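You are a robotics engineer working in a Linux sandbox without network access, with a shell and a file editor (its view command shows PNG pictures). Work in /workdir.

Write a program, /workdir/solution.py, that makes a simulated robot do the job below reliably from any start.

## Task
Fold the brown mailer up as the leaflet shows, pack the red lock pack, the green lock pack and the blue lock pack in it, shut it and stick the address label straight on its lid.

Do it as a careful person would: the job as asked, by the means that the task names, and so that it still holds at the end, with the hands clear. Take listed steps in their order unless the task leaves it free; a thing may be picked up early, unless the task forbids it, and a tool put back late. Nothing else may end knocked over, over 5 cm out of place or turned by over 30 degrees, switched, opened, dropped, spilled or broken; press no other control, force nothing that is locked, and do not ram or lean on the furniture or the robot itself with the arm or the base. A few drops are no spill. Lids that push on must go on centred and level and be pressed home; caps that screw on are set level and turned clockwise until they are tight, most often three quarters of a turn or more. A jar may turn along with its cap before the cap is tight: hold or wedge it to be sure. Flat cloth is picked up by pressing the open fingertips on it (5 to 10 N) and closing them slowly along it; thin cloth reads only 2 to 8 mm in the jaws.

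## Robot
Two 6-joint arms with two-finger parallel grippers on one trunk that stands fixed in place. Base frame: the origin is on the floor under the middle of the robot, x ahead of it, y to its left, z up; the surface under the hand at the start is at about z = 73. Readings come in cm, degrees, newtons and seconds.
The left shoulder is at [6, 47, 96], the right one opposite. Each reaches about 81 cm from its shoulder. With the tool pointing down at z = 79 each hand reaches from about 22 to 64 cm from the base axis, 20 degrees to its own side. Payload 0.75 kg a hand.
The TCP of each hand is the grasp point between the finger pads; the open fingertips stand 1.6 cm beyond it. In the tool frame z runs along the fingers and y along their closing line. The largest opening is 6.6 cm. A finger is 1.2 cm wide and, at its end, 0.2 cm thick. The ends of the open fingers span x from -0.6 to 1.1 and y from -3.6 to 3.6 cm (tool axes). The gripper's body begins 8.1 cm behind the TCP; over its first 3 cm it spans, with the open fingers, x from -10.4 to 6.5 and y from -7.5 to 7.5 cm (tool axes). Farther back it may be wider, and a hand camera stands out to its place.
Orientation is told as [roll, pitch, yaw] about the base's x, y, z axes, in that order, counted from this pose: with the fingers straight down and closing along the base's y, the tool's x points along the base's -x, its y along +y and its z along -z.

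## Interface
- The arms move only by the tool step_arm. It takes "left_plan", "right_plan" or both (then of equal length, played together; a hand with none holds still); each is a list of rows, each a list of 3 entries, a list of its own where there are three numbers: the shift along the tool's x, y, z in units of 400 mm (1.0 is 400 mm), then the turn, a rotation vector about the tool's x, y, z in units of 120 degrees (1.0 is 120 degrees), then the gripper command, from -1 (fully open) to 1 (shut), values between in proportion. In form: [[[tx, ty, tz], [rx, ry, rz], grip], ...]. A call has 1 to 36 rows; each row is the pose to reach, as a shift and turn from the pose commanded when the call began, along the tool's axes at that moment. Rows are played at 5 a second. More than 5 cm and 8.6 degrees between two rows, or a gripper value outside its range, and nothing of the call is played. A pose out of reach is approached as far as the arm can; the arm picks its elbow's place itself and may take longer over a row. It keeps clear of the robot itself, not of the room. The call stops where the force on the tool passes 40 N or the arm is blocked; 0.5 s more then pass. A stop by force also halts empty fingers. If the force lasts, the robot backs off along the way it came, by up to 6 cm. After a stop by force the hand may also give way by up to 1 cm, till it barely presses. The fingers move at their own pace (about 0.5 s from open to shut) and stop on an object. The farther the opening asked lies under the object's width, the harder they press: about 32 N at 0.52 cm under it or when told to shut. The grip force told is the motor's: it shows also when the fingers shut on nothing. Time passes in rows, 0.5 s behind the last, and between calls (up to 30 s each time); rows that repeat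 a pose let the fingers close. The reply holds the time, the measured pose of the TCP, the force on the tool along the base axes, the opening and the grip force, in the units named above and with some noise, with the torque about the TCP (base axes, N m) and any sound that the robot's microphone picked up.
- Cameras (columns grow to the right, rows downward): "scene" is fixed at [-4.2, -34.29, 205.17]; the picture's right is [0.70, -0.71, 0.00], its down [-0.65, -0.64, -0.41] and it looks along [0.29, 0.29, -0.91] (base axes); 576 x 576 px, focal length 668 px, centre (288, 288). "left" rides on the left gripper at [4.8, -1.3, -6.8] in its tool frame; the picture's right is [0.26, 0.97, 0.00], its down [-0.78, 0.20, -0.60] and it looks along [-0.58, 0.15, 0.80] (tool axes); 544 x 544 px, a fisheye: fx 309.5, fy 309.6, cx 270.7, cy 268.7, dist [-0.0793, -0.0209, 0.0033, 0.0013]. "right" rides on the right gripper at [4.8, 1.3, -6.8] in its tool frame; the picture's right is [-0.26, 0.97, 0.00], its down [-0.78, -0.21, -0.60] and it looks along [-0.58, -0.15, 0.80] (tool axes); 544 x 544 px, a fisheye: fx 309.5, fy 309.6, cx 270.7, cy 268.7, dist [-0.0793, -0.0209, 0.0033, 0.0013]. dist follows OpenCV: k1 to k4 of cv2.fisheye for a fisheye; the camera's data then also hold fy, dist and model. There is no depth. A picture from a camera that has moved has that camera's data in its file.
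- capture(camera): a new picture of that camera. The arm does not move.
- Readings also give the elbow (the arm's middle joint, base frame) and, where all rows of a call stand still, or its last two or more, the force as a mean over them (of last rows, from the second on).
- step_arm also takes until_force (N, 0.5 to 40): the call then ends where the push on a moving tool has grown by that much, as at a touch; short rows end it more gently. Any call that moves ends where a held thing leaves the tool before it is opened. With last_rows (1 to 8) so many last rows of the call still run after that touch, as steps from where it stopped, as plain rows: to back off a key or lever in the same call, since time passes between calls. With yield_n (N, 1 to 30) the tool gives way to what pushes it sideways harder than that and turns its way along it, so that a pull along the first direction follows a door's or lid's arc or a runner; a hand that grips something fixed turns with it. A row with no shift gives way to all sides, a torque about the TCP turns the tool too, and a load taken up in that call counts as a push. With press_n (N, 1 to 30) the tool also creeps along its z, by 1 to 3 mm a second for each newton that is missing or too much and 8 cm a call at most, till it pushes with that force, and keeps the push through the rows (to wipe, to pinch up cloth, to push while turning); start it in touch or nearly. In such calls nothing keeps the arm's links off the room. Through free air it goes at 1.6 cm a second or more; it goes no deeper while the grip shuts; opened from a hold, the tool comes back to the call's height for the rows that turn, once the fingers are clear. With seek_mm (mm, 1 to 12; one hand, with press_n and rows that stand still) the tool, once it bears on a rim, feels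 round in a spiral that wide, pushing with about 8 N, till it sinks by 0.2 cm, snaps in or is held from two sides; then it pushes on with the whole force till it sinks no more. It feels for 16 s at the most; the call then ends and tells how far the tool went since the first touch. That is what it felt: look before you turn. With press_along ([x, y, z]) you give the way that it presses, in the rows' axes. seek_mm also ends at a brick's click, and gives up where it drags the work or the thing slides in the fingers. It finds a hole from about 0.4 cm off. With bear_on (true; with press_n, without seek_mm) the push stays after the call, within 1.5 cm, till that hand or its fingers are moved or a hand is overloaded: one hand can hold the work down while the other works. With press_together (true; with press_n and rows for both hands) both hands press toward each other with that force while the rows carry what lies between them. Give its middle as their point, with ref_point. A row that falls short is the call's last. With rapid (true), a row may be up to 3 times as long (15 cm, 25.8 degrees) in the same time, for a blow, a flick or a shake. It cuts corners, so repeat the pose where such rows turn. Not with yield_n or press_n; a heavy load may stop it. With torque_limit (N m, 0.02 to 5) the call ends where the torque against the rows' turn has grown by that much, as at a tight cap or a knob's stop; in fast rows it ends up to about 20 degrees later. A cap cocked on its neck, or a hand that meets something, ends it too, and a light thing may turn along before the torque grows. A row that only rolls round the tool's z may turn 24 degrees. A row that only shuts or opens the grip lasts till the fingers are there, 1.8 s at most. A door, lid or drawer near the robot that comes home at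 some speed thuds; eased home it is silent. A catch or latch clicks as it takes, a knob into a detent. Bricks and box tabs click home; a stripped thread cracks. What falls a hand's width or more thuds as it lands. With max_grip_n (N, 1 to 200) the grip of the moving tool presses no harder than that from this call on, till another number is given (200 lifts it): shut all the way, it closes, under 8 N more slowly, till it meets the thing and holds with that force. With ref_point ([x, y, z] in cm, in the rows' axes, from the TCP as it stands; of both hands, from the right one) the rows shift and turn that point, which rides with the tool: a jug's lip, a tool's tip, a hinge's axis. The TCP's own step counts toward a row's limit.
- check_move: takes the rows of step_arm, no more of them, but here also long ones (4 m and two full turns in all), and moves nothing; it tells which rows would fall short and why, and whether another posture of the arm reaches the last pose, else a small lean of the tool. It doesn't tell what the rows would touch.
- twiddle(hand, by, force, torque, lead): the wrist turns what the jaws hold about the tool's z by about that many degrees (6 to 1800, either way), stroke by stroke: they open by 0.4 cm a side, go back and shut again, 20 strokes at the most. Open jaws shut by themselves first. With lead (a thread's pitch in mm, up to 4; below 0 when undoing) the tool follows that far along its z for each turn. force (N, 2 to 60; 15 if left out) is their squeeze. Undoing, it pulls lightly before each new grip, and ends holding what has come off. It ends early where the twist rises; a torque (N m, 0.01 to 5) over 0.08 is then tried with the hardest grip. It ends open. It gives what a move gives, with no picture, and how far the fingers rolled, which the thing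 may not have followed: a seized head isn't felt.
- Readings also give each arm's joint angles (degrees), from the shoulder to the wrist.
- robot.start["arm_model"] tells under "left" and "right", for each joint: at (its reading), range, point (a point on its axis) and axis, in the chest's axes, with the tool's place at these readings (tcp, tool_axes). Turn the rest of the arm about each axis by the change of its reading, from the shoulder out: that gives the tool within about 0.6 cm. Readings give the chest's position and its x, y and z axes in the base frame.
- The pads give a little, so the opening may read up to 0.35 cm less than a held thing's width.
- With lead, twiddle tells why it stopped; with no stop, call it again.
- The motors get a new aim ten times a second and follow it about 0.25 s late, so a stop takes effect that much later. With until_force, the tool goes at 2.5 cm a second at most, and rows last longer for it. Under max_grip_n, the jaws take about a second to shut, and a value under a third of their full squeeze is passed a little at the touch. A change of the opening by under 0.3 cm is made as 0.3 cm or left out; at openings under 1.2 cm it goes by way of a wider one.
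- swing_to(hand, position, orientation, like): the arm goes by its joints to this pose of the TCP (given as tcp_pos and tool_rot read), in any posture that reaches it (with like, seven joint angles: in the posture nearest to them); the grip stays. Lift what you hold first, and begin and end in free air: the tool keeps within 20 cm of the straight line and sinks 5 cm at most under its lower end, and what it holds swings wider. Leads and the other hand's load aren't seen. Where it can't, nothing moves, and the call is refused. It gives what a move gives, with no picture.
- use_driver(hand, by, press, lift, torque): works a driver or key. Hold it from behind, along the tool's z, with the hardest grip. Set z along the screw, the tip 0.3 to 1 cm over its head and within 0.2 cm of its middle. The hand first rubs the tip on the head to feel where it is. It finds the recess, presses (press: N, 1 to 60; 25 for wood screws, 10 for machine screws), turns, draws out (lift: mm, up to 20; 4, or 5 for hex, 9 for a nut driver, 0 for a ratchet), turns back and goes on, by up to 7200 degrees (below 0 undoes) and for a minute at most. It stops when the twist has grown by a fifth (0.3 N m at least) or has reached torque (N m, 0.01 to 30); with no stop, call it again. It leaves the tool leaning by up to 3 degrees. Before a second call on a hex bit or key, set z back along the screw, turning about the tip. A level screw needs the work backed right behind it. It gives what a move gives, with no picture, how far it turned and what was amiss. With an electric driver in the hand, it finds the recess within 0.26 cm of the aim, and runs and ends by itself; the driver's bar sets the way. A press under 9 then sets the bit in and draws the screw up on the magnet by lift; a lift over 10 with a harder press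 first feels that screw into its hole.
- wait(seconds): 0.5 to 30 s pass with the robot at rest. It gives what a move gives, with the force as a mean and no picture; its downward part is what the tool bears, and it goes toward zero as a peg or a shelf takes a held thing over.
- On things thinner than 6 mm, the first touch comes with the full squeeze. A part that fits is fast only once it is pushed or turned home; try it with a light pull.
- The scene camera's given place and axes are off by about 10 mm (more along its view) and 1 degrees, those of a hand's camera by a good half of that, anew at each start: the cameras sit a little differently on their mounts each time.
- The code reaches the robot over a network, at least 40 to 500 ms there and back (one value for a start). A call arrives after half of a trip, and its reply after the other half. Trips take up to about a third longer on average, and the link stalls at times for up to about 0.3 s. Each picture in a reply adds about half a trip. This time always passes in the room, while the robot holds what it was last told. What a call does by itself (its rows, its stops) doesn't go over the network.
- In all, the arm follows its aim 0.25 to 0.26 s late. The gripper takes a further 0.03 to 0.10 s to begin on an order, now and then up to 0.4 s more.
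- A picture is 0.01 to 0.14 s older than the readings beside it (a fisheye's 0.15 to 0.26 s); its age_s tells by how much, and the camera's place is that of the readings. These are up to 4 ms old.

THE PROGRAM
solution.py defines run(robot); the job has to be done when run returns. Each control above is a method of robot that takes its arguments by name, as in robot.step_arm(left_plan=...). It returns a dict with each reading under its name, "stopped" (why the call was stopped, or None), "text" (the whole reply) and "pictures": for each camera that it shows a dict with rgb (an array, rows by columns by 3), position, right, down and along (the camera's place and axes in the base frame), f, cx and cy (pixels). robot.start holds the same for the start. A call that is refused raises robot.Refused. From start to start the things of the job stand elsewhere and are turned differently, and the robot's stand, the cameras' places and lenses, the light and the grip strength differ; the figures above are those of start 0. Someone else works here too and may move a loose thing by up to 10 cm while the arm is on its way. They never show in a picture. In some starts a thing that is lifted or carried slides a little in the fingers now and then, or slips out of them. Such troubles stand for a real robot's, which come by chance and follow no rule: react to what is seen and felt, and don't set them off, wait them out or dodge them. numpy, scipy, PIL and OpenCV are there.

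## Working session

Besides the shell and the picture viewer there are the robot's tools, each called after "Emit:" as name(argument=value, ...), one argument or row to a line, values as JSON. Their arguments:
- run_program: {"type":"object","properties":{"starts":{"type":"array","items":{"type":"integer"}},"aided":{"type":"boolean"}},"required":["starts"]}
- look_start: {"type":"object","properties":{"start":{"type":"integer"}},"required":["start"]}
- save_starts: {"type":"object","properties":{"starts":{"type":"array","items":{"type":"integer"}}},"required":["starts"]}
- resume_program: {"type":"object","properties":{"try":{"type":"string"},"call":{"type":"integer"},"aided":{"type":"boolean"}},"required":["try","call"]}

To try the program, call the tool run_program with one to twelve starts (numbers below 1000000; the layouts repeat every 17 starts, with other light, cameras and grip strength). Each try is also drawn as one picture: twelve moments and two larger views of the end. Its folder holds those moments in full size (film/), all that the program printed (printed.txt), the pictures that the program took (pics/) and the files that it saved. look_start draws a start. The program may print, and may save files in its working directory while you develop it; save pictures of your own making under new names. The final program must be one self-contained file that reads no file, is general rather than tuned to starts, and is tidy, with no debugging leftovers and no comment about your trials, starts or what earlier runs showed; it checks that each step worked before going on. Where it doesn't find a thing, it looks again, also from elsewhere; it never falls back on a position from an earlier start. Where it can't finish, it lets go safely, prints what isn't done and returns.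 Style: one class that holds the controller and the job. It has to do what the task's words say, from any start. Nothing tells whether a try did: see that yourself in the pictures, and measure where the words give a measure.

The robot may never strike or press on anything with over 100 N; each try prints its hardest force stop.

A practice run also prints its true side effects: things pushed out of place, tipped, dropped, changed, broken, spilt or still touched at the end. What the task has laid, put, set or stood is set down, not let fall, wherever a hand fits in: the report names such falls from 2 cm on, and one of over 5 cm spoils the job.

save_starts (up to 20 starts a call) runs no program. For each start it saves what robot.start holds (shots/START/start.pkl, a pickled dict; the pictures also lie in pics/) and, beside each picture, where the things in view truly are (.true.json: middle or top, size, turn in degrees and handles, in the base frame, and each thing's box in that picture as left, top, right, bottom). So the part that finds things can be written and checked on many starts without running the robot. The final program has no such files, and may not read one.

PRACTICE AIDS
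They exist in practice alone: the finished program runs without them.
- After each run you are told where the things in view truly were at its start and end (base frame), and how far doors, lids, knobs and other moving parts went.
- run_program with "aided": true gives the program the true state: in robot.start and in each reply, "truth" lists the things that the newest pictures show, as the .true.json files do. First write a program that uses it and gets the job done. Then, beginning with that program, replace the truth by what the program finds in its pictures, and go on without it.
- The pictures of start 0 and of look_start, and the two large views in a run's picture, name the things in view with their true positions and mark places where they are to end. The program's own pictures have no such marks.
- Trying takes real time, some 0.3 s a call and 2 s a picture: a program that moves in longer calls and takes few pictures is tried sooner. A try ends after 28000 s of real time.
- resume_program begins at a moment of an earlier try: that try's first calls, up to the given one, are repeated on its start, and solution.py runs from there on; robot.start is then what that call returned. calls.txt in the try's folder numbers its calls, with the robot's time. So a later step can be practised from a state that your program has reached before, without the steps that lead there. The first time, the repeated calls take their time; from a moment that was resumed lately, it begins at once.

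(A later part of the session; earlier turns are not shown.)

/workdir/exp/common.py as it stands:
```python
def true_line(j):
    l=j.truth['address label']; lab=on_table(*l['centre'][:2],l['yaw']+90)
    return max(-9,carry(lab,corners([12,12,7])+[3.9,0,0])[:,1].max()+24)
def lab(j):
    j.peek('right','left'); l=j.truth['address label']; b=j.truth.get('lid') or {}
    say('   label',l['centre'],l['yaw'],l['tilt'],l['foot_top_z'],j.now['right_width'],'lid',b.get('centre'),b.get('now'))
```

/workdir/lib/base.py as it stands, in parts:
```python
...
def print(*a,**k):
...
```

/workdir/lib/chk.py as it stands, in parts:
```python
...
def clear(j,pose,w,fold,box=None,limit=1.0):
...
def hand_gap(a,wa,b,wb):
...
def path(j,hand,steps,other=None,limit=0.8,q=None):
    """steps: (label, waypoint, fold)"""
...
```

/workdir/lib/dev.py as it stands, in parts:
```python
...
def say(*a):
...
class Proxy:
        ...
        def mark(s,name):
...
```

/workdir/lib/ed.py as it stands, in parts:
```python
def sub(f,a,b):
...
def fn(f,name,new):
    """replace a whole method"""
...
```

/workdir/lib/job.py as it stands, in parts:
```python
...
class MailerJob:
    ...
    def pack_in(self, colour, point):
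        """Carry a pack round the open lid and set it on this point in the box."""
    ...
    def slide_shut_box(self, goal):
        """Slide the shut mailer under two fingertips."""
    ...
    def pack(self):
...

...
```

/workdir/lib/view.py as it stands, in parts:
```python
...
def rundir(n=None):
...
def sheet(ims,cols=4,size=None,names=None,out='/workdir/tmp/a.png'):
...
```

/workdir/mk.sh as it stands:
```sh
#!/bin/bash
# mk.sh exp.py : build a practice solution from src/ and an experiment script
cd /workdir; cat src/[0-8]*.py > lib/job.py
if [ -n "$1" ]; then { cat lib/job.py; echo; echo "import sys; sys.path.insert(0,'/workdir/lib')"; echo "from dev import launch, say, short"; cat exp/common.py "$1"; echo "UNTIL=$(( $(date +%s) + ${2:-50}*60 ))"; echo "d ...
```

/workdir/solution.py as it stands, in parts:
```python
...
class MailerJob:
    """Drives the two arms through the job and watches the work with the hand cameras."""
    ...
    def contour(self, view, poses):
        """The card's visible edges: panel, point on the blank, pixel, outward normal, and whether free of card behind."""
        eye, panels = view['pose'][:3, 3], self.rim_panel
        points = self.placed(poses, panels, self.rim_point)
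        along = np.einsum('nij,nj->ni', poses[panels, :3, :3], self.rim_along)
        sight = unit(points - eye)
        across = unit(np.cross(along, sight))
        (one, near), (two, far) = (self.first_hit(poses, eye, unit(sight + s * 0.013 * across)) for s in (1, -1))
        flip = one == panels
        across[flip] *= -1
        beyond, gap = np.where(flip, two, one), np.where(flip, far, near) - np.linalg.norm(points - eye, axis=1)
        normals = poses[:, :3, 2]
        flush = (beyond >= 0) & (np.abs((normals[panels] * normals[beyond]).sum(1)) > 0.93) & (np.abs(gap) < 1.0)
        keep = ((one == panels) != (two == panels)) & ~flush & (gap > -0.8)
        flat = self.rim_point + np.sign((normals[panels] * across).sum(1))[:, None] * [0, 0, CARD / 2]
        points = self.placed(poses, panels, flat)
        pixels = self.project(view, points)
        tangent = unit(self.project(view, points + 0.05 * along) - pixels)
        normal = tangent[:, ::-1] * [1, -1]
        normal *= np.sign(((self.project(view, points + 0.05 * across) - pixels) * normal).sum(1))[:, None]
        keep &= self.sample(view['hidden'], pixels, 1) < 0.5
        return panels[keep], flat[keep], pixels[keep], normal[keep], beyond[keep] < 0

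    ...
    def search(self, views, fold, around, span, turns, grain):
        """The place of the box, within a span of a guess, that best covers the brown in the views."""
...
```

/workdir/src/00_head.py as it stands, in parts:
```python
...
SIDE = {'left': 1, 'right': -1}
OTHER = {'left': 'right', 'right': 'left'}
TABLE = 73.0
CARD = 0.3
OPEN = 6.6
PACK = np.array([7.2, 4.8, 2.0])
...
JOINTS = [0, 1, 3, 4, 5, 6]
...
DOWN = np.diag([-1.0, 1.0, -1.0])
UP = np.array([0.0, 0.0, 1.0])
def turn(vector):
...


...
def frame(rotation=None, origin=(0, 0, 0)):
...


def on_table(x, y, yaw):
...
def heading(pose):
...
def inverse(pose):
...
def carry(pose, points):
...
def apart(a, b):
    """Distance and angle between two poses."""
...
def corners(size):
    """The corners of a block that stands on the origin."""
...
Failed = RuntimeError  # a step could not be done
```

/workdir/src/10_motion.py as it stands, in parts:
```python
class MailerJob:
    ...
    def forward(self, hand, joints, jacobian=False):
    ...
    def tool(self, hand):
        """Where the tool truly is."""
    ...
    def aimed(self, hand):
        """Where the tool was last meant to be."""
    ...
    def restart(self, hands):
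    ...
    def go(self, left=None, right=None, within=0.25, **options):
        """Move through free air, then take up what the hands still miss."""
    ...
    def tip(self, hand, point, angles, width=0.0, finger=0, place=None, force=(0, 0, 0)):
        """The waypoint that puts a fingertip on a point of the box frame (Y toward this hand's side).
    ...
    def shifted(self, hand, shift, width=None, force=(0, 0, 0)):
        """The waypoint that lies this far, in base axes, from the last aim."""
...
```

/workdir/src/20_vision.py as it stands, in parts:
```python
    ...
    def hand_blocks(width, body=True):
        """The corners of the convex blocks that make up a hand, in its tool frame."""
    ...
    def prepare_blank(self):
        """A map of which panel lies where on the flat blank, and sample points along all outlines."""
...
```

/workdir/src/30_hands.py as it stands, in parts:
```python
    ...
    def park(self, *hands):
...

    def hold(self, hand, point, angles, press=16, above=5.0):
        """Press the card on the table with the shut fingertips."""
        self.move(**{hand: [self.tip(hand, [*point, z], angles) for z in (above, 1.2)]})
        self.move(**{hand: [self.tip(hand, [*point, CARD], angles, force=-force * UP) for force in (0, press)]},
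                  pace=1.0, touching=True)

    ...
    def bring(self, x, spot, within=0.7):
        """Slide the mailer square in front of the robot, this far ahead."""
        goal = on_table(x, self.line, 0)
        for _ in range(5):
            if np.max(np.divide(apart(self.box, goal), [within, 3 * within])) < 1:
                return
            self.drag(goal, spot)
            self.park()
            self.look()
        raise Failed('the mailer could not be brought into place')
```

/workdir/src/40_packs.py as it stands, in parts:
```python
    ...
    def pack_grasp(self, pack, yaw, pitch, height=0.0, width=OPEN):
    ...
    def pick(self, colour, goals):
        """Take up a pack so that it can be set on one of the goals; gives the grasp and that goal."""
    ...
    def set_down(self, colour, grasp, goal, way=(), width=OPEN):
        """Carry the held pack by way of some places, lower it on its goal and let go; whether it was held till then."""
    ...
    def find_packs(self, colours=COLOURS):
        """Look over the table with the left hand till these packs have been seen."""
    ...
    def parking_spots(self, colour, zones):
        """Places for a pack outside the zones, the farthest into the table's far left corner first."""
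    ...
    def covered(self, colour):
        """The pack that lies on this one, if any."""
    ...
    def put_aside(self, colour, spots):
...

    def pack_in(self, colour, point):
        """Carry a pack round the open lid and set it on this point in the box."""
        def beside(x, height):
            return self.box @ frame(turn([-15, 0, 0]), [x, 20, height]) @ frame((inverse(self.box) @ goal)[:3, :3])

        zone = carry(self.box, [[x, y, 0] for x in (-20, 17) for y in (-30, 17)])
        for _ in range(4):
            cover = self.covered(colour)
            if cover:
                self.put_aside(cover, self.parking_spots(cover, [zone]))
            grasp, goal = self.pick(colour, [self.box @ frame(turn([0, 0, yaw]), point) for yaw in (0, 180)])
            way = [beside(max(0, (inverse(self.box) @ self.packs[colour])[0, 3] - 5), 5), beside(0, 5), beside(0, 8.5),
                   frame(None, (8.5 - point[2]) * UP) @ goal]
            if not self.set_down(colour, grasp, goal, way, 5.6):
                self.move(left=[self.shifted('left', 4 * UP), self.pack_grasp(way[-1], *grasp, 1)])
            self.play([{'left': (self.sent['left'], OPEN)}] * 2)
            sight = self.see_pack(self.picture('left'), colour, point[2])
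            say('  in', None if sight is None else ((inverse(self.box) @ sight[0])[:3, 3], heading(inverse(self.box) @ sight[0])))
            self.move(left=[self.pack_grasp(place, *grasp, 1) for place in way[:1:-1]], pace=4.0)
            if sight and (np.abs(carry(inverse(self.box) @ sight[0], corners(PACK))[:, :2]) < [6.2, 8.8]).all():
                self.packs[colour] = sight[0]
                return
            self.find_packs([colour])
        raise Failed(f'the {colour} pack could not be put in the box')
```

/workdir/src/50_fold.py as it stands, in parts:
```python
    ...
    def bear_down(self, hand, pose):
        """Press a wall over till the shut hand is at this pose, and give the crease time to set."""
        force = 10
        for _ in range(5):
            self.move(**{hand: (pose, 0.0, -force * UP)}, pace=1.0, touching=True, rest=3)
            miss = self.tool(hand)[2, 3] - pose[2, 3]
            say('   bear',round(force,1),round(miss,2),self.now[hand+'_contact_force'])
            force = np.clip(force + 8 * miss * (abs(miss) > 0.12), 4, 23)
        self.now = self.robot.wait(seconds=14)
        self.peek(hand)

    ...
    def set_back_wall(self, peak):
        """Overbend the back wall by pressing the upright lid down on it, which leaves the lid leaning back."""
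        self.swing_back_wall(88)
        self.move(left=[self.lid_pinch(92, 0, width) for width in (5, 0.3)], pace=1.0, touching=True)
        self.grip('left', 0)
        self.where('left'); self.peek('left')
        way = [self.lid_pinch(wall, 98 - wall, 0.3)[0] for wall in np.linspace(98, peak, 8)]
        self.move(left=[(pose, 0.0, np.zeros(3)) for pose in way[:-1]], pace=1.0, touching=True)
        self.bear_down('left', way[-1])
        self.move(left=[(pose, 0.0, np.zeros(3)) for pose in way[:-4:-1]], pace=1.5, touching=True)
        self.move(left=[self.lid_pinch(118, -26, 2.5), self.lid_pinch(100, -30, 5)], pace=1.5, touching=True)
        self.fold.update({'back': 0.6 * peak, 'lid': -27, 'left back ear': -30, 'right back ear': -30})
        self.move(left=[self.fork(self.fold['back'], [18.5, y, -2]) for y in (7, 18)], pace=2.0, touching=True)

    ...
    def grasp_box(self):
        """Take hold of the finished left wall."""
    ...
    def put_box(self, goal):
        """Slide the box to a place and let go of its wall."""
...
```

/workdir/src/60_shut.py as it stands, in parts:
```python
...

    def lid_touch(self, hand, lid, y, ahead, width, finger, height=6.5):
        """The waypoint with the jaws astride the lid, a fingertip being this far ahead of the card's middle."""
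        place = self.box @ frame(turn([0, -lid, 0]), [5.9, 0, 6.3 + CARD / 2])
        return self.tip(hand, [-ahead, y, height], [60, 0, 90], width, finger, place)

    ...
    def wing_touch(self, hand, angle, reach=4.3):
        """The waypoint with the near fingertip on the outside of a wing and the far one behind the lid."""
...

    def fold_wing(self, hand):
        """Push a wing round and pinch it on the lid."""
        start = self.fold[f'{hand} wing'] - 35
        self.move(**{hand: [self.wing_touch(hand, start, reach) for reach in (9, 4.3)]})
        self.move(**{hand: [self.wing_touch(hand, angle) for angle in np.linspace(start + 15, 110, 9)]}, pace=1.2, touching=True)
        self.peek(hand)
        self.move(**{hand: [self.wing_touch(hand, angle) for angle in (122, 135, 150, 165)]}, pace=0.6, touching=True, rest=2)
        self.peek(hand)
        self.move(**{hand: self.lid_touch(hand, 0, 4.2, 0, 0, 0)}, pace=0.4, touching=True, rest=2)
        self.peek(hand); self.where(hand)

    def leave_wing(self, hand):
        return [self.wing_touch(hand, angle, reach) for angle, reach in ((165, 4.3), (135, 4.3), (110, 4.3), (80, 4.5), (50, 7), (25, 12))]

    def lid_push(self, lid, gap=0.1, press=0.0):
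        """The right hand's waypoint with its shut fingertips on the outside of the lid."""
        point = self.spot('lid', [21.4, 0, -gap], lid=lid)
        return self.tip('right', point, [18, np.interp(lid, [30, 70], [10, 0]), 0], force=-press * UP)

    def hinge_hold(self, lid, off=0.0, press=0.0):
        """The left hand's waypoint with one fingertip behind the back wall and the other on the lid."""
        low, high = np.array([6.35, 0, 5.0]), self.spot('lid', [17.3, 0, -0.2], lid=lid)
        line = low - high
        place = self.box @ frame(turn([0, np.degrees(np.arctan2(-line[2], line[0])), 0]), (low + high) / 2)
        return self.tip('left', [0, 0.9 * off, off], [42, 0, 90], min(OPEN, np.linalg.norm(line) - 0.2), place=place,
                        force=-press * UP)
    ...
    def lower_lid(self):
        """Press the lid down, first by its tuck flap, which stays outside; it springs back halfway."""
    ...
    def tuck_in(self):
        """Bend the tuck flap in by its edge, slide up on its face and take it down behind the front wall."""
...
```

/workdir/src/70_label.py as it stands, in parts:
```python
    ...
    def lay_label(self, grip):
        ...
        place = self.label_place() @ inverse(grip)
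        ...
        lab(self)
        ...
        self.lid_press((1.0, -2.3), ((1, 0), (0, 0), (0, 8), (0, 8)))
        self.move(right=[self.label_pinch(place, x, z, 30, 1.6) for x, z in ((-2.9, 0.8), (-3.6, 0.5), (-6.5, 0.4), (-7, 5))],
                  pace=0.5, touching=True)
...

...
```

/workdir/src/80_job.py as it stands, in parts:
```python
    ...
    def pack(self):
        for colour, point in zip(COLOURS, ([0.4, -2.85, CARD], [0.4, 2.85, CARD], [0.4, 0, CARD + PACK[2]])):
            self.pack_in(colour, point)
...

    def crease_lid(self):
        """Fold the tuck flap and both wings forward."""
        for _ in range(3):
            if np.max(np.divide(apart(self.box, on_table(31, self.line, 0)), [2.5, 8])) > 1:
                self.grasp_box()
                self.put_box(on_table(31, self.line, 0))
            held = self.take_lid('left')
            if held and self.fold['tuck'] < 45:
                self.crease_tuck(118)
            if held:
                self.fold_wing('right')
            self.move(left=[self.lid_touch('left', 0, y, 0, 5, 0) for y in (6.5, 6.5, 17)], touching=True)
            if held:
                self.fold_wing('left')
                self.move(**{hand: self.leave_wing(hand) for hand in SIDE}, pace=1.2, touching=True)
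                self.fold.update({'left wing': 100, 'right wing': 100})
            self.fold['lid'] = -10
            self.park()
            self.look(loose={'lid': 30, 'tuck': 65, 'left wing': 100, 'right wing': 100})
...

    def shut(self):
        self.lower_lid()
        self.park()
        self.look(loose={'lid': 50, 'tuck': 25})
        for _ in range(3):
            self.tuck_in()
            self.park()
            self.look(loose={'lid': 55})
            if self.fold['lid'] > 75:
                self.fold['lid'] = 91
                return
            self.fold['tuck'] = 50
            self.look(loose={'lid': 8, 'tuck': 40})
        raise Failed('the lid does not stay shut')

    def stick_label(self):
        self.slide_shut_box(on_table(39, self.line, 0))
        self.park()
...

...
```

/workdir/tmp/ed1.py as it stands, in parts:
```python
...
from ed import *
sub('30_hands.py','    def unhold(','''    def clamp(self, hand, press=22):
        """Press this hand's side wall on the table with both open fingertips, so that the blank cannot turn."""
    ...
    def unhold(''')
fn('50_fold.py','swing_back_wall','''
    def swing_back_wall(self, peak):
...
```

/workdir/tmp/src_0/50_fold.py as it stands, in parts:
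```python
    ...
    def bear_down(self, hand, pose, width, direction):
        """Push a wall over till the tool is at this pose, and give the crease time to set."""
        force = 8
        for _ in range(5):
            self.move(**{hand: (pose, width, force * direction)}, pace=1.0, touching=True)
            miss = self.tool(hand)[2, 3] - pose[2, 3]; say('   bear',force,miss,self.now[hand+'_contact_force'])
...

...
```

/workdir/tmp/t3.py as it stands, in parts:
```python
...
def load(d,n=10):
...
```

View /workdir/tmp/a.png

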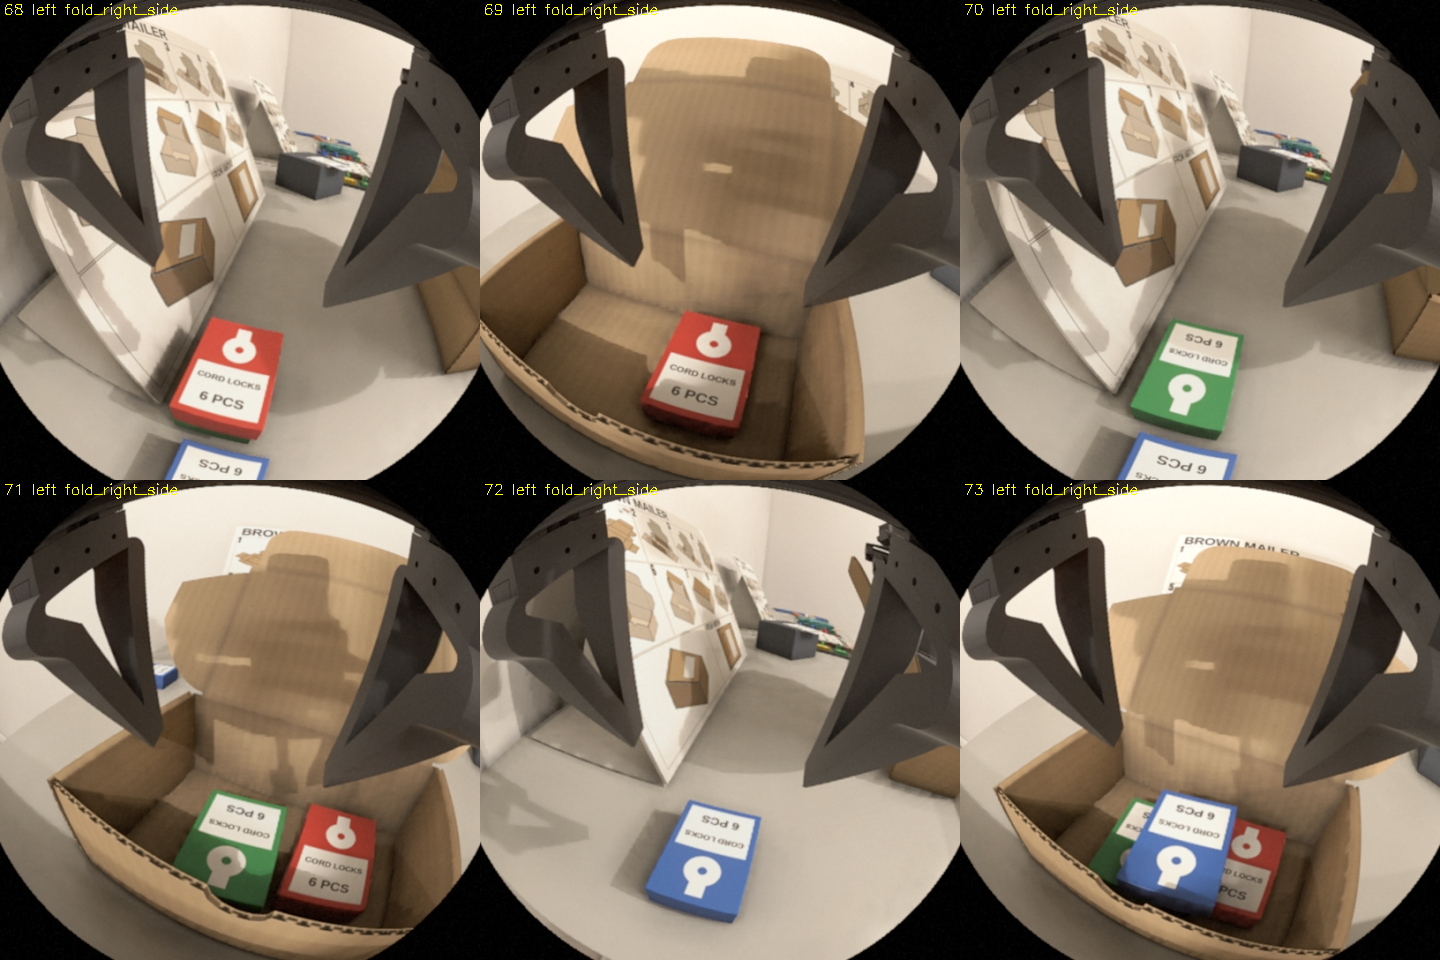

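```bash
cd /workdir; python3 - <<'E'
import sys; sys.path.insert(0,'lib')
from chk import *
for r,ix in (('94_20',(93,96,99,100,101)),('94_30',(77,80,83,84,85))):
    L=view.log(r)
    for i in ix:
        e=L[i]; s=e['state']; print(r,i,{k:round(v) for k,v in s['fold'].items() if k in('left wing','right wing','lid','back','tuck')},s['box'][:2,3],round(heading(s['box']),1),[ (k,e['now'][k]) for k in ('left_grasp_force','right_grasp_force','left_width','right_width','left_contact_force','right_contact_force')])
A=view.log('94_20'); B=view.log('94_30')
view.sheet([view.up(A[i],0.75) for i in (99,100,101)]+[view.up(B[i],0.75) for i in (83,84,85)],3,500)
E
```

```text
94_20 93 {'back': 89, 'lid': -31, 'tuck': 0, 'left wing': 12, 'right wing': 0} [31.2  1.1] 0.2 [('left_grasp_force', 0.1), ('right_grasp_force', 0.0), ('left_width', 6.58), ('right_width', 6.38), ('left_contact_force', [-7.6, 3.6, -1.8]), ('right_contact_force', [-5.5, -4.7, -1.2])]
94_20 96 {'back': 90, 'lid': 0, 'tuck': 0, 'left wing': 12, 'right wing': 0} [31.8  1.1] -3.6 [('left_grasp_force', 32.3), ('right_grasp_force', 25.6), ('left_width', 0.2), ('right_width', 0.0), ('left_contact_force', [2.1, -2.4, -3.7]), ('right_contact_force', [0.5, 2.6, 6.9])]
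94_20 99 {'back': 90, 'lid': 0, 'tuck': 65, 'left wing': 12, 'right wing': 0} [31.8  1.1] -3.6 [('left_grasp_force', 32.9), ('right_grasp_force', 5.2), ('left_width', 0.18), ('right_width', 0.72), ('left_contact_force', [1.4, 0.2, -1.9]), ('right_contact_force', [-7.2, -4.1, 2.4])]
94_20 100 {'back': 90, 'lid': 0, 'tuck': 65, 'left wing': 12, 'right wing': 0} [31.8  1.1] -3.6 [('left_grasp_force', 0.0), ('right_grasp_force', 30.1), ('left_width', 6.55), ('right_width', 0.79), ('left_contact_force', [-3.0, 13.1, 2.9]), ('right_contact_force', [-2.1, -6.3, 3.2])]
94_20 101 {'back': 90, 'lid': 0, 'tuck': 65, 'left wing': 12, 'right wing': 0} [31.8  1.1] -3.6 [('left_grasp_force', 0.1), ('right_grasp_force', 25.4), ('left_width', 1.6), ('right_width', 0.68), ('left_contact_force', [-4.2, 22.4, 6.1]), ('right_contact_force', [-0.2, -12.0, 5.2])]
94_30 77 {'back': 89, 'lid': -32, 'tuck': 0, 'left wing': 8, 'right wing': 0} [31.  1.] 0.0 [('left_grasp_force', 0.0), ('right_grasp_force', 0.0), ('left_width', 6.6), ('right_width', 6.43), ('left_contact_force', [8.2, -5.4, -2.5]), ('right_contact_force', [7.2, 5.2, 0.0])]
94_30 80 {'back': 90, 'lid': 0, 'tuck': 0, 'left wing': 8, 'right wing': 0} [31.2  1.2] -0.4 [('left_grasp_force', 26.7), ('right_grasp_force', 21.4), ('left_width', 0.2), ('right_width', 0.0), ('left_contact_force', [0.9, -2.4, -3.5]), ('right_contact_force', [1.5, 2.4, 7.6])]
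94_30 83 {'back': 90, 'lid': 0, 'tuck': 65, 'left wing': 8, 'right wing': 0} [31.2  1.2] -0.4 [('left_grasp_force', 27.0), ('right_grasp_force', 26.4), ('left_width', 0.2), ('right_width', 0.71), ('left_contact_force', [1.9, 0.7, -2.1]), ('right_contact_force', [-7.1, -4.0, 1.9])]
94_30 84 {'back': 90, 'lid': 0, 'tuck': 65, 'left wing': 8, 'right wing': 0} [31.2  1.2] -0.4 [('left_grasp_force', 0.0), ('right_grasp_force', 27.1), ('left_width', 6.56), ('right_width', 0.68), ('left_contact_force', [-4.5, 7.7, 2.9]), ('right_contact_force', [-4.5, -4.2, 2.4])]
94_30 85 {'back': 90, 'lid': 0, 'tuck': 65, 'left wing': 8, 'right wing': 0} [31.2  1.2] -0.4 [('left_grasp_force', 1.0), ('right_grasp_force', 26.4), ('left_width', 1.73), ('right_width', 0.68), ('left_contact_force', [-7.4, 5.9, 3.0]), ('right_contact_force', [-2.6, -4.6, 2.0])]
```

View /workdir/tmp/a.png

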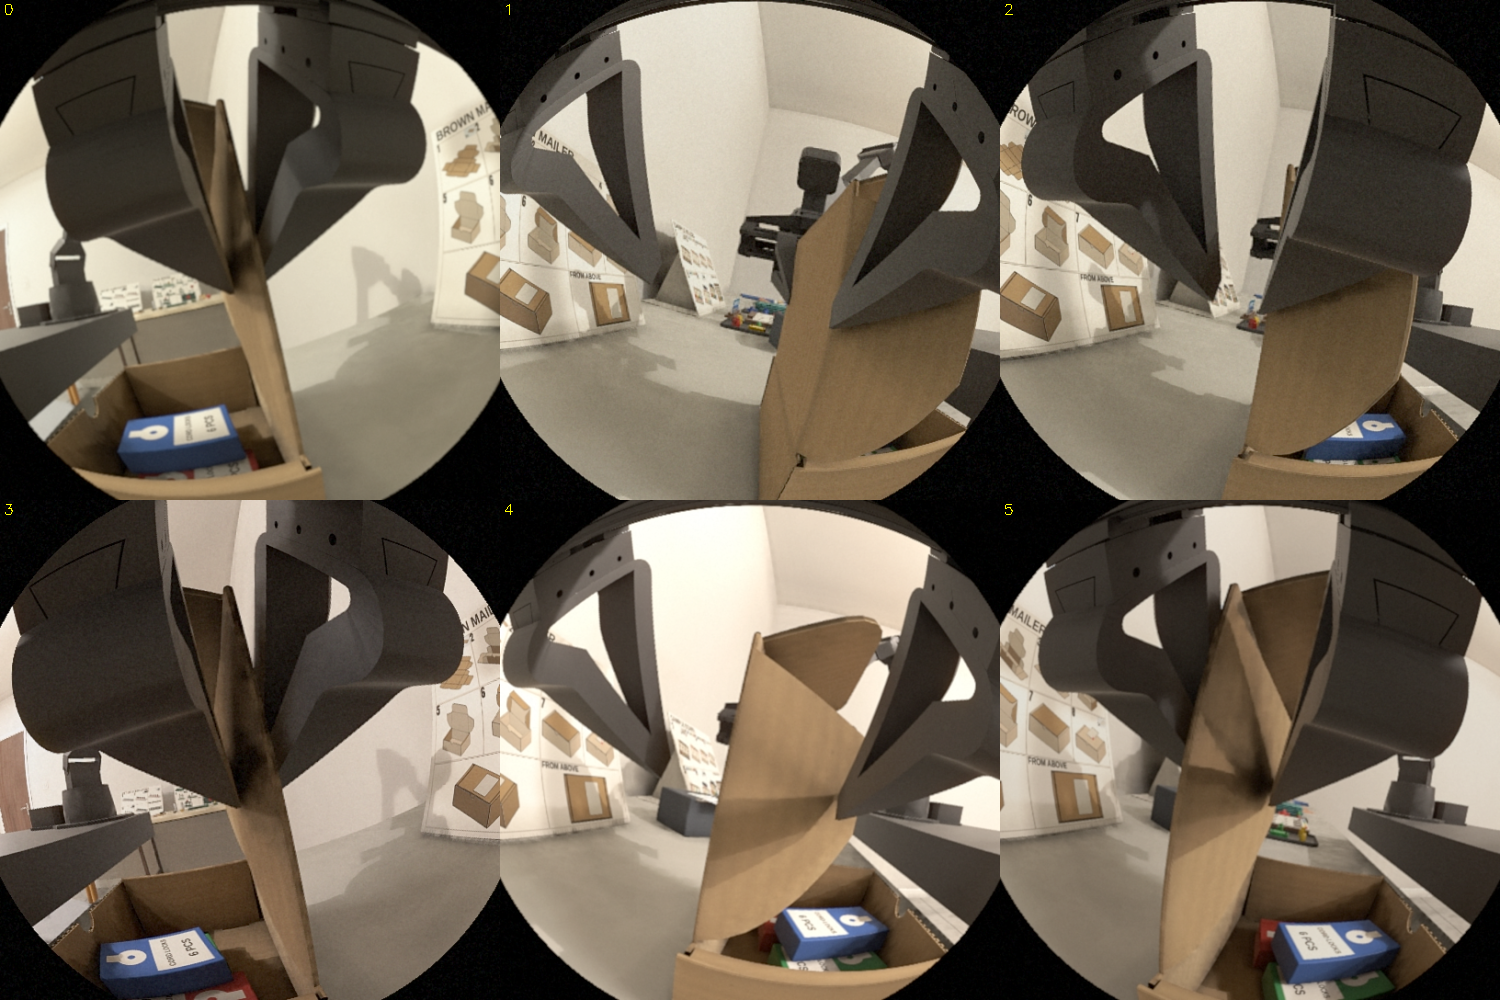

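```bash
cd /workdir; cat lib/ed.py; cat > lib/dry.py <<'E'
"""Dry run: a perfect follower that reports how near the hands come to the mailer in free moves."""
import sys; sys.path.insert(0,'/workdir/lib')
from chk import *
import builtins, copy, pickle
job.say=lambda *a: None; job.lab=lambda j: None
class Dry(MailerJob):
    def lead(s,hand,pose,force):
        c=super().lead(hand,pose,force); s.wanted.append((hand,s.aimed(hand),apart(s.aimed(hand),pose))); return c
    def move(s,left=None,right=None,touching=False,**kw):
        s.free=not touching; s.wanted=[]; f=sys._getframe(1)
        while f.f_code.co_name in('go','move','park','rise','unhold'): f=f.f_back
        s.caller=f'{f.f_code.co_name}:{f.f_lineno}'
        return super().move(left,right,touching=touching,**kw)
    def play(s,rows,resume=3,**kw):
        n=len(rows[0]); worst={}; last={}
        for i,(h,p,(d,a)) in enumerate(s.wanted):
            w=rows[min(i//n,len(rows)-1)][h][1]; B=np.concatenate(s.hand_blocks(w)); P=carry(p,B)
            o=OTHER[h]; op=last.get(o) or (s.tool(o),s.width[o]); last[h]=(p,w)
            items=[('reach',0.15-d-a/5+s.limit),('table',P[B[:,2]<0,2].min()-73),('platform',np.maximum(P[:,0]-18,P[:,2]-83.7).min()-0.5),('hands',hand_gap(p,w,*op)-1)]
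            if s.free or s.all: items+=list(clear(s,p,w,s.fold,limit=s.limit).items())
            for k,v in items:
                if v<s.limit and not(k.startswith('f+:') or k.startswith('f-:')) or (v<0 and k[:2] in('f+','f-')): worst[h[0]+' '+k]=round(float(min(v,worst.get(h[0]+' '+k,9))),1)
        if worst: print('  ',s.caller,'free' if s.free else 'touch',worst)
        s.wanted=[]
        for h in rows[0]:
            s.width[h]=rows[-1][h][1]; P=s.forward(h,s.aim[h]); q=np.array(s.now[h+'_joint angles'],float); q[JOINTS]=s.aim[h]
            s.now.update({h+'_tcp_pos':P[:3,3],h+'_tool_rot':Rotation.from_matrix(P[:3,:3]@DOWN).as_euler('xyz',degrees=True),h+'_joint angles':q,h+'_width':max(s.width[h],s.thick)})
        s.now['text']=''; return True
    def peek(s,*a,**k): pass
    def where(s,*a,**k): pass
    def picture(s,h): return None
    def look(s,*a,**k): return None
    def see_pack(s,view,colour,level=0): return s.packs[colour],1
def start(run,mark,limit=1.0):
    d=view.rundir(run); M={m[2]['stage']:m for m in pickle.load(open(d+'/marks.pkl','rb'))}
    j=Dry.__new__(Dry); j.prepare_blank(); j.__dict__.update(copy.deepcopy(M[mark][2])); j.now=dict(view.log(run)[0]['now'])
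    j.limit=limit; j.all=False; j.thick=0; j.wanted=[]; j.free=False; j.caller=''
    j.play([{h:(None,j.width[h]) for h in SIDE}]); return j
E
cat > tmp/d1.py <<'E'
import sys; sys.path.insert(0,'/workdir/lib')
from dry import *
for r in sys.argv[1:]:
    j=start(r,'fold_right_side'); j.thick=4.8; print(r,{k:(v[:3,3].round(1),round(heading(v))) for k,v in j.packs.items()}); j.pack()
E
./mk.sh; time python3 tmp/d1.py 94_30 94_20 93_1
```

```text
def sub(f,a,b):
    f='/workdir/src/'+f.split('/')[-1]; s=open(f).read(); assert s.count(a)==1,(f,s.count(a),a); open(f,'w').write(s.replace(a,b))
def fn(f,name,new):
    """replace a whole method"""
    import re
    f='/workdir/src/'+f.split('/')[-1]; s=open(f).read()
    m=re.search(r'(    @staticmethod\n)?    def '+name+r'\(.*?(?=\n    def |\n    @|\n    # ---|\Z)',s,re.S); assert m,name
    open(f,'w').write(s[:m.start()]+(new.strip('\n')+'\n' if new else '')+s[m.end()+(0 if new else 1):])
94_30 {'red': (array([57.1, 14.6, 75. ]), -90), 'green': (array([57.1, 14.6, 73. ]), 90), 'blue': (array([56.1, 22.6, 73. ]), 90)}
   set_down:1012 free {'l rail:Lwing': 0.7, 'l reach': 1.0}
   pick:986 free {'l f-:Lwing': -1.0, 'l s-:Lwing': 0.8}
   set_down:1012 free {'l rail:Lwing': 0.7, 'l reach': 1.0}
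   set_down:1012 free {'l rail:Lwing': 0.8, 'l reach': 1.0}
94_20 {'red': (array([57.1, 20.4, 75. ]), 90), 'green': (array([57.1, 20.4, 77. ]), -90), 'blue': (array([57.1, 20.4, 73. ]), 90)}
   set_down:1012 free {'l rail:Lwing': 0.5, 'l reach': 0.6}
   pick:986 free {'l f-:Lwing': -0.8}
   set_down:1012 free {'l rail:Lwing': 0.2, 'l reach': 0.6}
   set_down:1012 free {'l rail:Lwing': 0.5, 'l reach': 0.6}
93_1 {'red': (array([57.1, 19.7, 73. ]), -90), 'green': (array([57.1, 19.7, 75. ]), -90), 'blue': (array([57.1, 27.7, 73. ]), 90)}
   set_down:1012 free {'l rail:Lwing': 0.7}
   set_down:1012 free {'l rail:Lwing': 0.7}
real	0m11.947s
user	0m11.231s
sys	0m0.874s
```

```bash
cd /workdir; cat > tmp/d2.py <<'E'
import sys; sys.path.insert(0,'/workdir/lib')
from dry import *
j=start('94_20','fold_right_side',2.5); j.thick=4.8
pl=j.play
def play(rows,*a,**k):
    for h,p,_ in j.wanted:
        c=clear(j,p,rows[0][h][1],j.fold,limit=1.6)
        if c: print('     ',(inverse(j.box)@p)[:3,3].round(1),Rotation.from_matrix(p[:3,:3]@DOWN).as_euler('xyz',degrees=True).round(),c)
    return pl(rows,*a,**k)
j.play=play
j.pack_in('red',[0.4,-2.4,CARD]); j.pack_in('blue',[0.4,3.3,CARD])
E
python3 tmp/d2.py 2>&1 | cut -c1-220
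```

```text
      [16.3 20.6  7.2] [-14. -24.   8.] {'rail:Lwing': 1.5}
      [14.2 20.6  7.2] [-13. -24.   8.] {'rail:Lwing': 0.5}
      [12.1 20.6  7.2] [-12. -24.   8.] {'rail:Lwing': 1.2}
   set_down:1012 free {'l rail:Lwing': 0.5, 'l reach': 2.1, 'l platform': 1.6, 'l s+:front': 1.9, 'l s-:front': 1.9, 'l s-:Rfront ear': 2.4, 'l s-:Rtop': 2.2, 'l s-:Rinner': 2.0}
      [-0.  -2.4  4.3] [ -0. -25.   0.] {'s+:front': 1.5, 's-:front': 1.5}
      [-0.  -2.4  3.4] [ -0. -25.   0.] {'f+:base': 1.1, 'f+:front': 1.1, 's+:front': 1.1, 'f-:base': 1.1, 'f-:front': 1.1, 'f-:Rinner': 1.5, 's-:front': 1.1, 's-:Rinner': 1.5, 'fish:front': 1.4}
      [-0.  -2.4  2.5] [ -0. -25.   0.] {'f+:base': 0.3, 'f+:front': 0.6, 's+:front': 0.8, 'f-:base': 0.3, 'f-:front': 0.6, 'f-:Rtop': 1.4, 'f-:Rinner': 1.2, 's-:front': 0.8, 's-:Rtop': 1.5, 's-:Rinner': 1.3, 'rail:front
   set_down:1017 touch {'l platform': 2.2}
      [-0.  -2.4  4.8] [ -0. -25.   0.] {'f-:Rfront ear': 1.6, 'f-:Rtop': 1.3, 'f-:Rinner': 1.1, 's-:Router': 1.6, 's-:Rtop': 1.4, 's-:Rinner': 1.4}
   set_down:1020 touch {'l platform': 2.2}
      [ 9.8 20.4 11.1] [  5. -19. -26.] {'f-:Lwing': 1.3}
      [11.3 20.3 11. ] [  6. -17. -30.] {'f-:Lwing': 0.9}
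      [12.8 20.3 11. ] [  5. -15. -35.] {'f-:Lwing': 1.2, 's-:Lwing': 1.4}
   pick:986 free {'l s-:Lwing': 1.4}
      [16.3 20.6  7.2] [-14. -24.   8.] {'rail:Lwing': 1.5}
      [14.2 20.6  7.2] [-13. -24.   8.] {'rail:Lwing': 0.5}
      [12.1 20.6  7.2] [-12. -24.   8.] {'rail:Lwing': 1.2}
      [-0.   3.3  5.2] [ -0. -25.   0.] {'f+:Ltop': 1.6, 'f+:Linner': 1.4, 's+:Linner': 1.6}
   set_down:1012 free {'l rail:Lwing': 0.5, 'l reach': 2.1, 'l platform': 1.6, 'l s+:front': 1.9, 'l s+:Lfront ear': 1.9, 'l s+:Louter': 1.9, 'l s+:Ltop': 1.6, 'l s+:Linner': 1.6, 'l s-:front': 1.9}
      [-0.   3.3  4.3] [ -0. -25.   0.] {'f+:Lfront ear': 1.5, 'f+:Ltop': 1.3, 'f+:Linner': 1.0, 's+:front': 1.5, 's+:Lfront ear': 1.4, 's+:Ltop': 1.2, 's+:Linner': 0.9, 's-:front': 1.5}
      [-0.   3.3  3.4] [ -0. -25.   0.] {'f+:base': 1.1, 'f+:front': 1.1, 'f+:Lfront ear': 1.1, 'f+:Louter': 1.3, 'f+:Ltop': 0.9, 'f+:Linner': 0.7, 's+:front': 1.1, 's+:Lfront ear': 1.1, 's+:Louter': 1.3, 's+:Ltop': 0.9,
      [-0.   3.3  2.5] [  0. -25.   0.] {'f+:base': 0.3, 'f+:front': 0.6, 'f+:Lfront ear': 0.8, 'f+:Louter': 1.0, 'f+:Ltop': 0.6, 'f+:Linner': 0.4, 's+:front': 0.8, 's+:Lfront ear': 0.8, 's+:Louter': 1.1, 's+:Ltop': 0.7,
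   set_down:1017 touch {'l platform': 2.2}
      [-0.   3.3  4.8] [ -0. -25.   0.] {'f+:Lfront ear': 0.9, 'f+:Louter': 1.0, 'f+:Ltop': 0.6, 'f+:Linner': 0.4, 's+:Louter': 1.6, 's+:Ltop': 1.4, 's+:Linner': 1.3}
      [-0.   3.3  7.1] [ -0. -25.   0.] {'f+:Ltop': 1.5, 'f+:Linner': 1.3}
   set_down:1020 touch {'l platform': 2.2}
```

```bash
cd /workdir; cat > tmp/e1.py <<'E'
import sys; sys.path.insert(0,'/workdir/lib')
from ed import *
fn('40_packs.py','pack_in','''
    def pack_in(self, colour, point):
        """Carry a pack round the open lid and set it on this point in the box."""
        def beside(x, height):
            return self.box @ frame(turn([-15, 0, 0]), [x, 22, height]) @ frame(spot[:3, :3])

        for _ in range(4):
            box = self.box
            past = np.clip((inverse(box) @ self.packs[colour])[0, 3] - 6, 0, 19)
            self.move(left=[self.tip('left', [x, 23, 11], [15, -10, 0], OPEN) for x in (0, past)], pace=4.0)
            cover = self.covered(colour)
            if cover:
                self.put_aside(cover, self.parking_spots(cover, [carry(box, corners([37, 40, 0]))]))
            grasp, goal = self.pick(colour, [box @ frame(turn([0, 0, yaw]), point) for yaw in (0, 180)])
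            spot = inverse(box) @ goal
            self.look(['right'])
            self.box = box if self.near(box, 0.8, 2.5) else self.box
            goal = self.box @ spot
            way = [beside(past, 5), beside(0, 5), beside(0, 8.5), frame(None, (8.5 - point[2]) * UP) @ goal]
            if not self.set_down(colour, grasp, goal, way, 5.6):
                self.move(left=[self.shifted('left', 4 * UP), self.pack_grasp(way[-1], *grasp, 1)])
            self.play([{'left': (self.sent['left'], OPEN)}] * 2)
            sight = self.see_pack(self.picture('left'), colour, point[2])
            say('  in', None if sight is None else ((inverse(self.box) @ sight[0])[:3, 3], heading(inverse(self.box) @ sight[0])))
            self.move(left=[self.pack_grasp(place, *grasp, 1) for place in way[:1:-1]], pace=4.0)
            if sight and (np.abs(carry(inverse(self.box) @ sight[0], corners(PACK))[:, :2] - [1, 0]) < [5.4, 6.8]).all():
                self.packs[colour] = sight[0]
                return
            self.find_packs([colour])
        raise Failed(f'the {colour} pack could not be put in the box')
''')
sub('30_hands.py','''    def hold(self, hand''','''    def near(self, place, distance, angle):
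        """Whether the box is this near to a place."""
        return np.max(np.divide(apart(self.box, place), [distance, angle])) < 1

    def hold(self, hand''')
sub('30_hands.py','if np.max(np.divide(apart(self.box, goal), [within, 3 * within])) < 1:','if self.near(goal, within, 3 * within):')
sub('80_job.py','([0.4, -2.85, CARD], [0.4, 2.85, CARD], [0.4, 0, CARD + PACK[2]])','([0.7, -2.5, CARD], [0.7, 3.15, CARD], [0.7, 0.3, CARD + PACK[2]])')
# back wall: slower
sub('50_fold.py','''        force = 10
        for _ in range(5):
            self.move(**{hand: (pose, 0.0, -force * UP)}, pace=1.0, touching=True, rest=3)''','''        force = 8
        for _ in range(7):
            self.move(**{hand: (pose, 0.0, -force * UP)}, pace=0.4, touching=True, rest=3)''')
sub('50_fold.py','force = np.clip(force + 8 * miss * (abs(miss) > 0.12), 4, 23)','force = np.clip(force + min(4, 8 * miss) * (abs(miss) > 0.12), 4, 23)')
sub('50_fold.py','for pose in way[:-1]], pace=1.0, touching=True)','for pose in way[:-1]], pace=0.4, touching=True)')
sub('50_fold.py','self.now = self.robot.wait(seconds=14)','self.now = self.robot.wait(seconds=12)')
# lid
sub('60_shut.py','''    def lid_touch(self, hand, lid, y, ahead, width, finger, height=6.5):''','''    def lid_touch(self, hand, lid, y, ahead, width, finger, press=0):''')
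sub('60_shut.py','''[-ahead, y, height], [60, 0, 90], width, finger, place)''','''[-ahead, y, 6.5], [60, 0, 90], width, finger, place, -press * UP)''')
fn('60_shut.py','take_lid','''
    def take_lid(self):
        """Pinch the lid beside its left wing, set it upright and press the box on the table by it."""
        def at(lid, y, width, press=0):
            return self.lid_touch('left', lid, y, 0.4 * width / 6, width, 0, press)

        for _ in range(3):
            lid = self.fold['lid'] + self.fold['back'] - 90
            self.go(left=[at(lid, y, 6) for y in (19, 15.5)])
            self.move(left=at(lid, 6.5, 6), pace=2.0)
            self.move(left=[at(lid, 6.5, width) for width in (3, 1.5, 0.7, 0)], touching=True, rest=3)
            self.peek('right',tag='pinched')
            if self.now['left_width'] > 0.1:
                self.move(left=[at(share * lid, 6.5, 0, press) for share, press in ((1, 3), (0.5, 6), (0, 10))],
                          pace=0.4, touching=True, rest=1)
                self.fold.update(back=90, lid=0)
                self.peek('right',tag='upright'); self.where('left')
                return
            self.move(left=[at(lid, y, 6) for y in (6.5, 6.5, 19)], touching=True)
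            self.park()
            self.look(loose={'lid': 30})
        raise Failed('the lid could not be taken hold of')
''')
fn('60_shut.py','crease_tuck','''
    def crease_tuck(self):
        """Push the tuck flap forward with the flank of the right hand's shut fingers, then down."""
        def at(x, z, push=0):
            return self.tip('right', [x, 0, z], [15, -38, 0], force=[-push, 0, 0])

        x, _, z = self.spot('tuck', [28.0, 0, -0.3], tuck=118)
        for _ in range(3):
            self.move(right=[self.tip('right', [12, 16, 28], [15, -38, 0]), at(13, 28), at(13, 20.6)])
            self.move(right=[at(6, 20.6, 3), at(1.4, 20.6, 3), at(1.3, 18), at(x, z)], pace=1.0, touching=True, rest=5)
            self.peek('left'); self.where('right')
            self.move(right=[at(1.3, 18), at(1.2, 21), at(1.2, 25), self.tip('right', [3, 17, 24], [40, 0, 45])], touching=True)
            self.fold['tuck'] = 62
            self.park('right')
            self.look(['right'], loose={'tuck': 65, 'lid': 4})
            if self.fold['tuck'] > 45:
                return
        raise Failed('the tuck flap could not be folded')
''')
fn('60_shut.py','fold_wing','''
    def fold_wing(self, hand):
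        """Push a wing round, pinch it on the lid and press the box on the table by it."""
        name = f'{hand} wing'
        for _ in range(3):
            start = self.fold[name] - 35
            self.move(**{hand: [self.wing_touch(hand, start, reach) for reach in (9, 4.6)]})
            arc = [self.wing_touch(hand, angle, np.interp(angle, [60, 100], [4.6, 4.3])) for angle in np.linspace(start + 15, 110, 11)]
            self.move(**{hand: arc[:5]}, pace=0.8, touching=True)
            self.peek(hand)
            self.move(**{hand: arc[5:]}, pace=0.8, touching=True)
            self.peek(hand)
            self.move(**{hand: [self.wing_touch(hand, angle) for angle in (122, 135, 150, 165)]}, pace=0.6, touching=True, rest=2)
            if apart(self.tool(hand), self.aimed(hand))[0] < 1.2:
                self.move(**{hand: self.lid_touch(hand, 0, 4.2, 0, 0, 0)}, pace=0.4, touching=True, rest=3)
                self.peek(hand); self.where(hand)
                if 0.5 < self.now[hand + '_width'] < 1.3:
                    self.move(**{hand: self.lid_touch(hand, 0, 4.2, 0, 0, 0, 10)}, touching=True)
                    self.fold[name] = 100
                    return
            self.move(**{hand: [self.lid_touch(hand, 0, y, 0, OPEN, 0) for y in (7, 19)]}, pace=1.0, touching=True)
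            self.park(hand)
            self.look([hand], loose={name: 100, 'lid': 4})
        raise Failed(f'the {name} could not be folded')
''')
fn('80_job.py','crease_lid','''
    def crease_lid(self):
        """Fold the tuck flap and both wings forward, one hand holding the lid for the other."""
        if not self.near(on_table(31, self.line, 0), 2.5, 8):
            self.grasp_box()
            self.put_box(on_table(31, self.line, 0))
        self.take_lid()
        self.crease_tuck()
        self.fold_wing('right')
        self.move(left=[self.lid_touch('left', 0, y, 0, width, 0) for y, width in ((6.5, 0), (6.5, 5), (6.5, 5), (17, 5))], touching=True)
        self.fold_wing('left')
        self.move(**{hand: self.leave_wing(hand) for hand in SIDE}, pace=1.2, touching=True)
        self.fold['lid'] = -10
        self.park()
        self.look(loose={'lid': 30, 'tuck': 20, 'left wing': 40, 'right wing': 40})
        if min(self.fold['left wing'], self.fold['right wing']) < 75:
            raise Failed('the wings of the lid do not stay folded')
''')
fn('60_shut.py','leave_wing','''
    def leave_wing(self, hand):
        way = ((165, 4.3), (135, 4.3), (110, 4.3), (80, 4.5), (50, 7), (25, 12))
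        return [self.lid_touch(hand, 0, 4.2, 0, 0, 0)] + [self.wing_touch(hand, angle, reach) for angle, reach in way]
''')
fn('80_job.py','shut','''
    def shut(self):
        self.lower_lid()
        self.park()
        self.look(loose={'lid': 50, 'tuck': 25})
        for _ in range(3):
            self.tuck_in()
            self.park()
            self.look(loose={'lid': 55})
            if self.fold['lid'] > 75:
                break
            self.fold['tuck'] = 50
            self.look(loose={'lid': 8, 'tuck': 40})
        if self.fold['lid'] < 85:
            raise Failed('the lid does not stay shut')
''')
open('/workdir/src/80_job.py','a').write('''
    def withdraw(self):
        """Set down a pack that is still held, let go and take the hands clear."""
        if self.now['left_width'] > PACK[1] - 0.6 and self.now['left_grasp_force'] > 10:
            self.move(left=self.shifted('left', (TABLE + 2.2 - self.tool('left')[2, 3]) * UP), touching=True, until_force=15)
        self.restart(SIDE)
        self.move(**{hand: [self.shifted(hand, z * UP, OPEN) for z in (0, 0, 0, 8)] for hand in SIDE}, touching=True, max_grip_n=200)
        self.park()

    def run(self):
        """Do the steps in their order; where one cannot be done, let go and tell what is left."""
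        undone = self.steps()
        try:
            for name, steps in self.steps().items():
                for step in steps:
                    step()
                del undone[name]
        except (Failed, self.robot.Refused) as error:
            print(f'Stopped, as {error}. Not done: {", ".join(undone)}.')
            self.withdraw()
        else:
            print('The mailer is folded, packed, shut and labelled.')
''')
E
python3 tmp/e1.py; ./mk.sh; python3 tmp/d1.py 94_30 94_20 93_1
cat > tmp/d3.py <<'E'
import sys; sys.path.insert(0,'/workdir/lib')
from dry import *
j=start('94_30','pack'); j.box=on_table(31,1,0); j.thick=0.7; j.crease_lid(); j.fold.update(lid=-7); j.lower_lid(); j.park(); j.tuck_in(); j.park()
j.thick=0; j.slide_shut_box(on_table(39, j.line, 0)); j.park()
E
python3 tmp/d3.py
```

```text
94_30 {'red': (array([57.1, 14.6, 75. ]), -90), 'green': (array([57.1, 14.6, 73. ]), 90), 'blue': (array([56.1, 22.6, 73. ]), 90)}
   set_down:1016 free {'l reach': 0.8}
   set_down:1016 free {'l reach': 0.8}
   set_down:1016 free {'l reach': 0.8}
94_20 {'red': (array([57.1, 20.4, 75. ]), 90), 'green': (array([57.1, 20.4, 77. ]), -90), 'blue': (array([57.1, 20.4, 73. ]), 90)}
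   set_down:1016 free {'l reach': 0.4}
   set_down:1016 free {'l reach': 0.4}
   set_down:1016 free {'l reach': 0.4}
93_1 {'red': (array([57.1, 19.7, 73. ]), -90), 'green': (array([57.1, 19.7, 75. ]), -90), 'blue': (array([57.1, 27.7, 73. ]), 90)}
   set_down:1016 free {'l reach': 1.0}
   set_down:1016 free {'l reach': 1.0}
   take_lid:1407 free {'l fish:Lwing': 0.9}
   crease_tuck:1428 free {'r s-:tuck': 0.6, 'r fish:tuck': 0.8}
   tuck_in:1514 free {'r platform': 0.9}
   tuck_in:1515 free {'l f+:back': -0.1, 'l f-:lid': -0.1}
   tuck_in:1523 touch {'r platform': 0.3}
   tuck_in:1525 touch {'r platform': 0.5}
   tuck_in:1527 touch {'r hands': -0.6}
   tuck_in:1528 touch {'l hands': 0.0, 'r hands': 0.3}
```

```bash
cd /workdir; python3 - <<'E'
import sys; sys.path.insert(0,'/workdir/lib')
from ed import *
sub('70_label.py','(-6.5, 0.4), (-7, 5))','(-5.8, 0.4), (-6, 5))')
sub('80_job.py','on_table(39, self.line, 0)','on_table(39.5, self.line, 0)')
E
cat > exp/all.py <<'E'
def script(j):
    steps=[f for v in j.steps().values() for f in v]; names=[f.__name__ for f in steps]
    try:
        for f in steps[names.index(j.stage)+1 if j.stage in names else 0:]:
            f(); j.mark(f.__name__)
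            if f.__name__==STOP: break
    except Failed as e:
        say('FailedError',e); j.peek('scene','left','right'); j.withdraw()
    j.peek('scene','left','right')
STOP=None
E
cat > final.py <<'E'
"""Build the finished program from src/ without the practice lines."""
import glob,re,sys
out=[]
for line in ''.join(open(f).read() for f in sorted(glob.glob('/workdir/src/[0-8]*.py'))).split('\n'):
    if re.match(r'\s*(say\(|self\.peek\(|self\.where\(|lab\()',line): continue
    out.append(line)
text='\n'.join(out).rstrip('\n')+'\n\n\ndef run(robot):\n    MailerJob(robot).run()\n'
assert not re.search(r'\b(say|peek|where|lab)\(',text.replace('np.where(','')), re.findall(r'.*\b(?:say|peek|lab)\(.*',text)
compile(text,'solution.py','exec')
open(sys.argv[1] if len(sys.argv)>1 else '/workdir/solution.py','w').write(text)
E
python3 final.py tmp/final.py; wc tmp/final.py; python3 -m pyflakes tmp/final.py 2>&1 | head; ./mk.sh exp/all.py 65
```

```text
  1831  12226 101903 tmp/final.py
python3.13: No module named pyflakes
```

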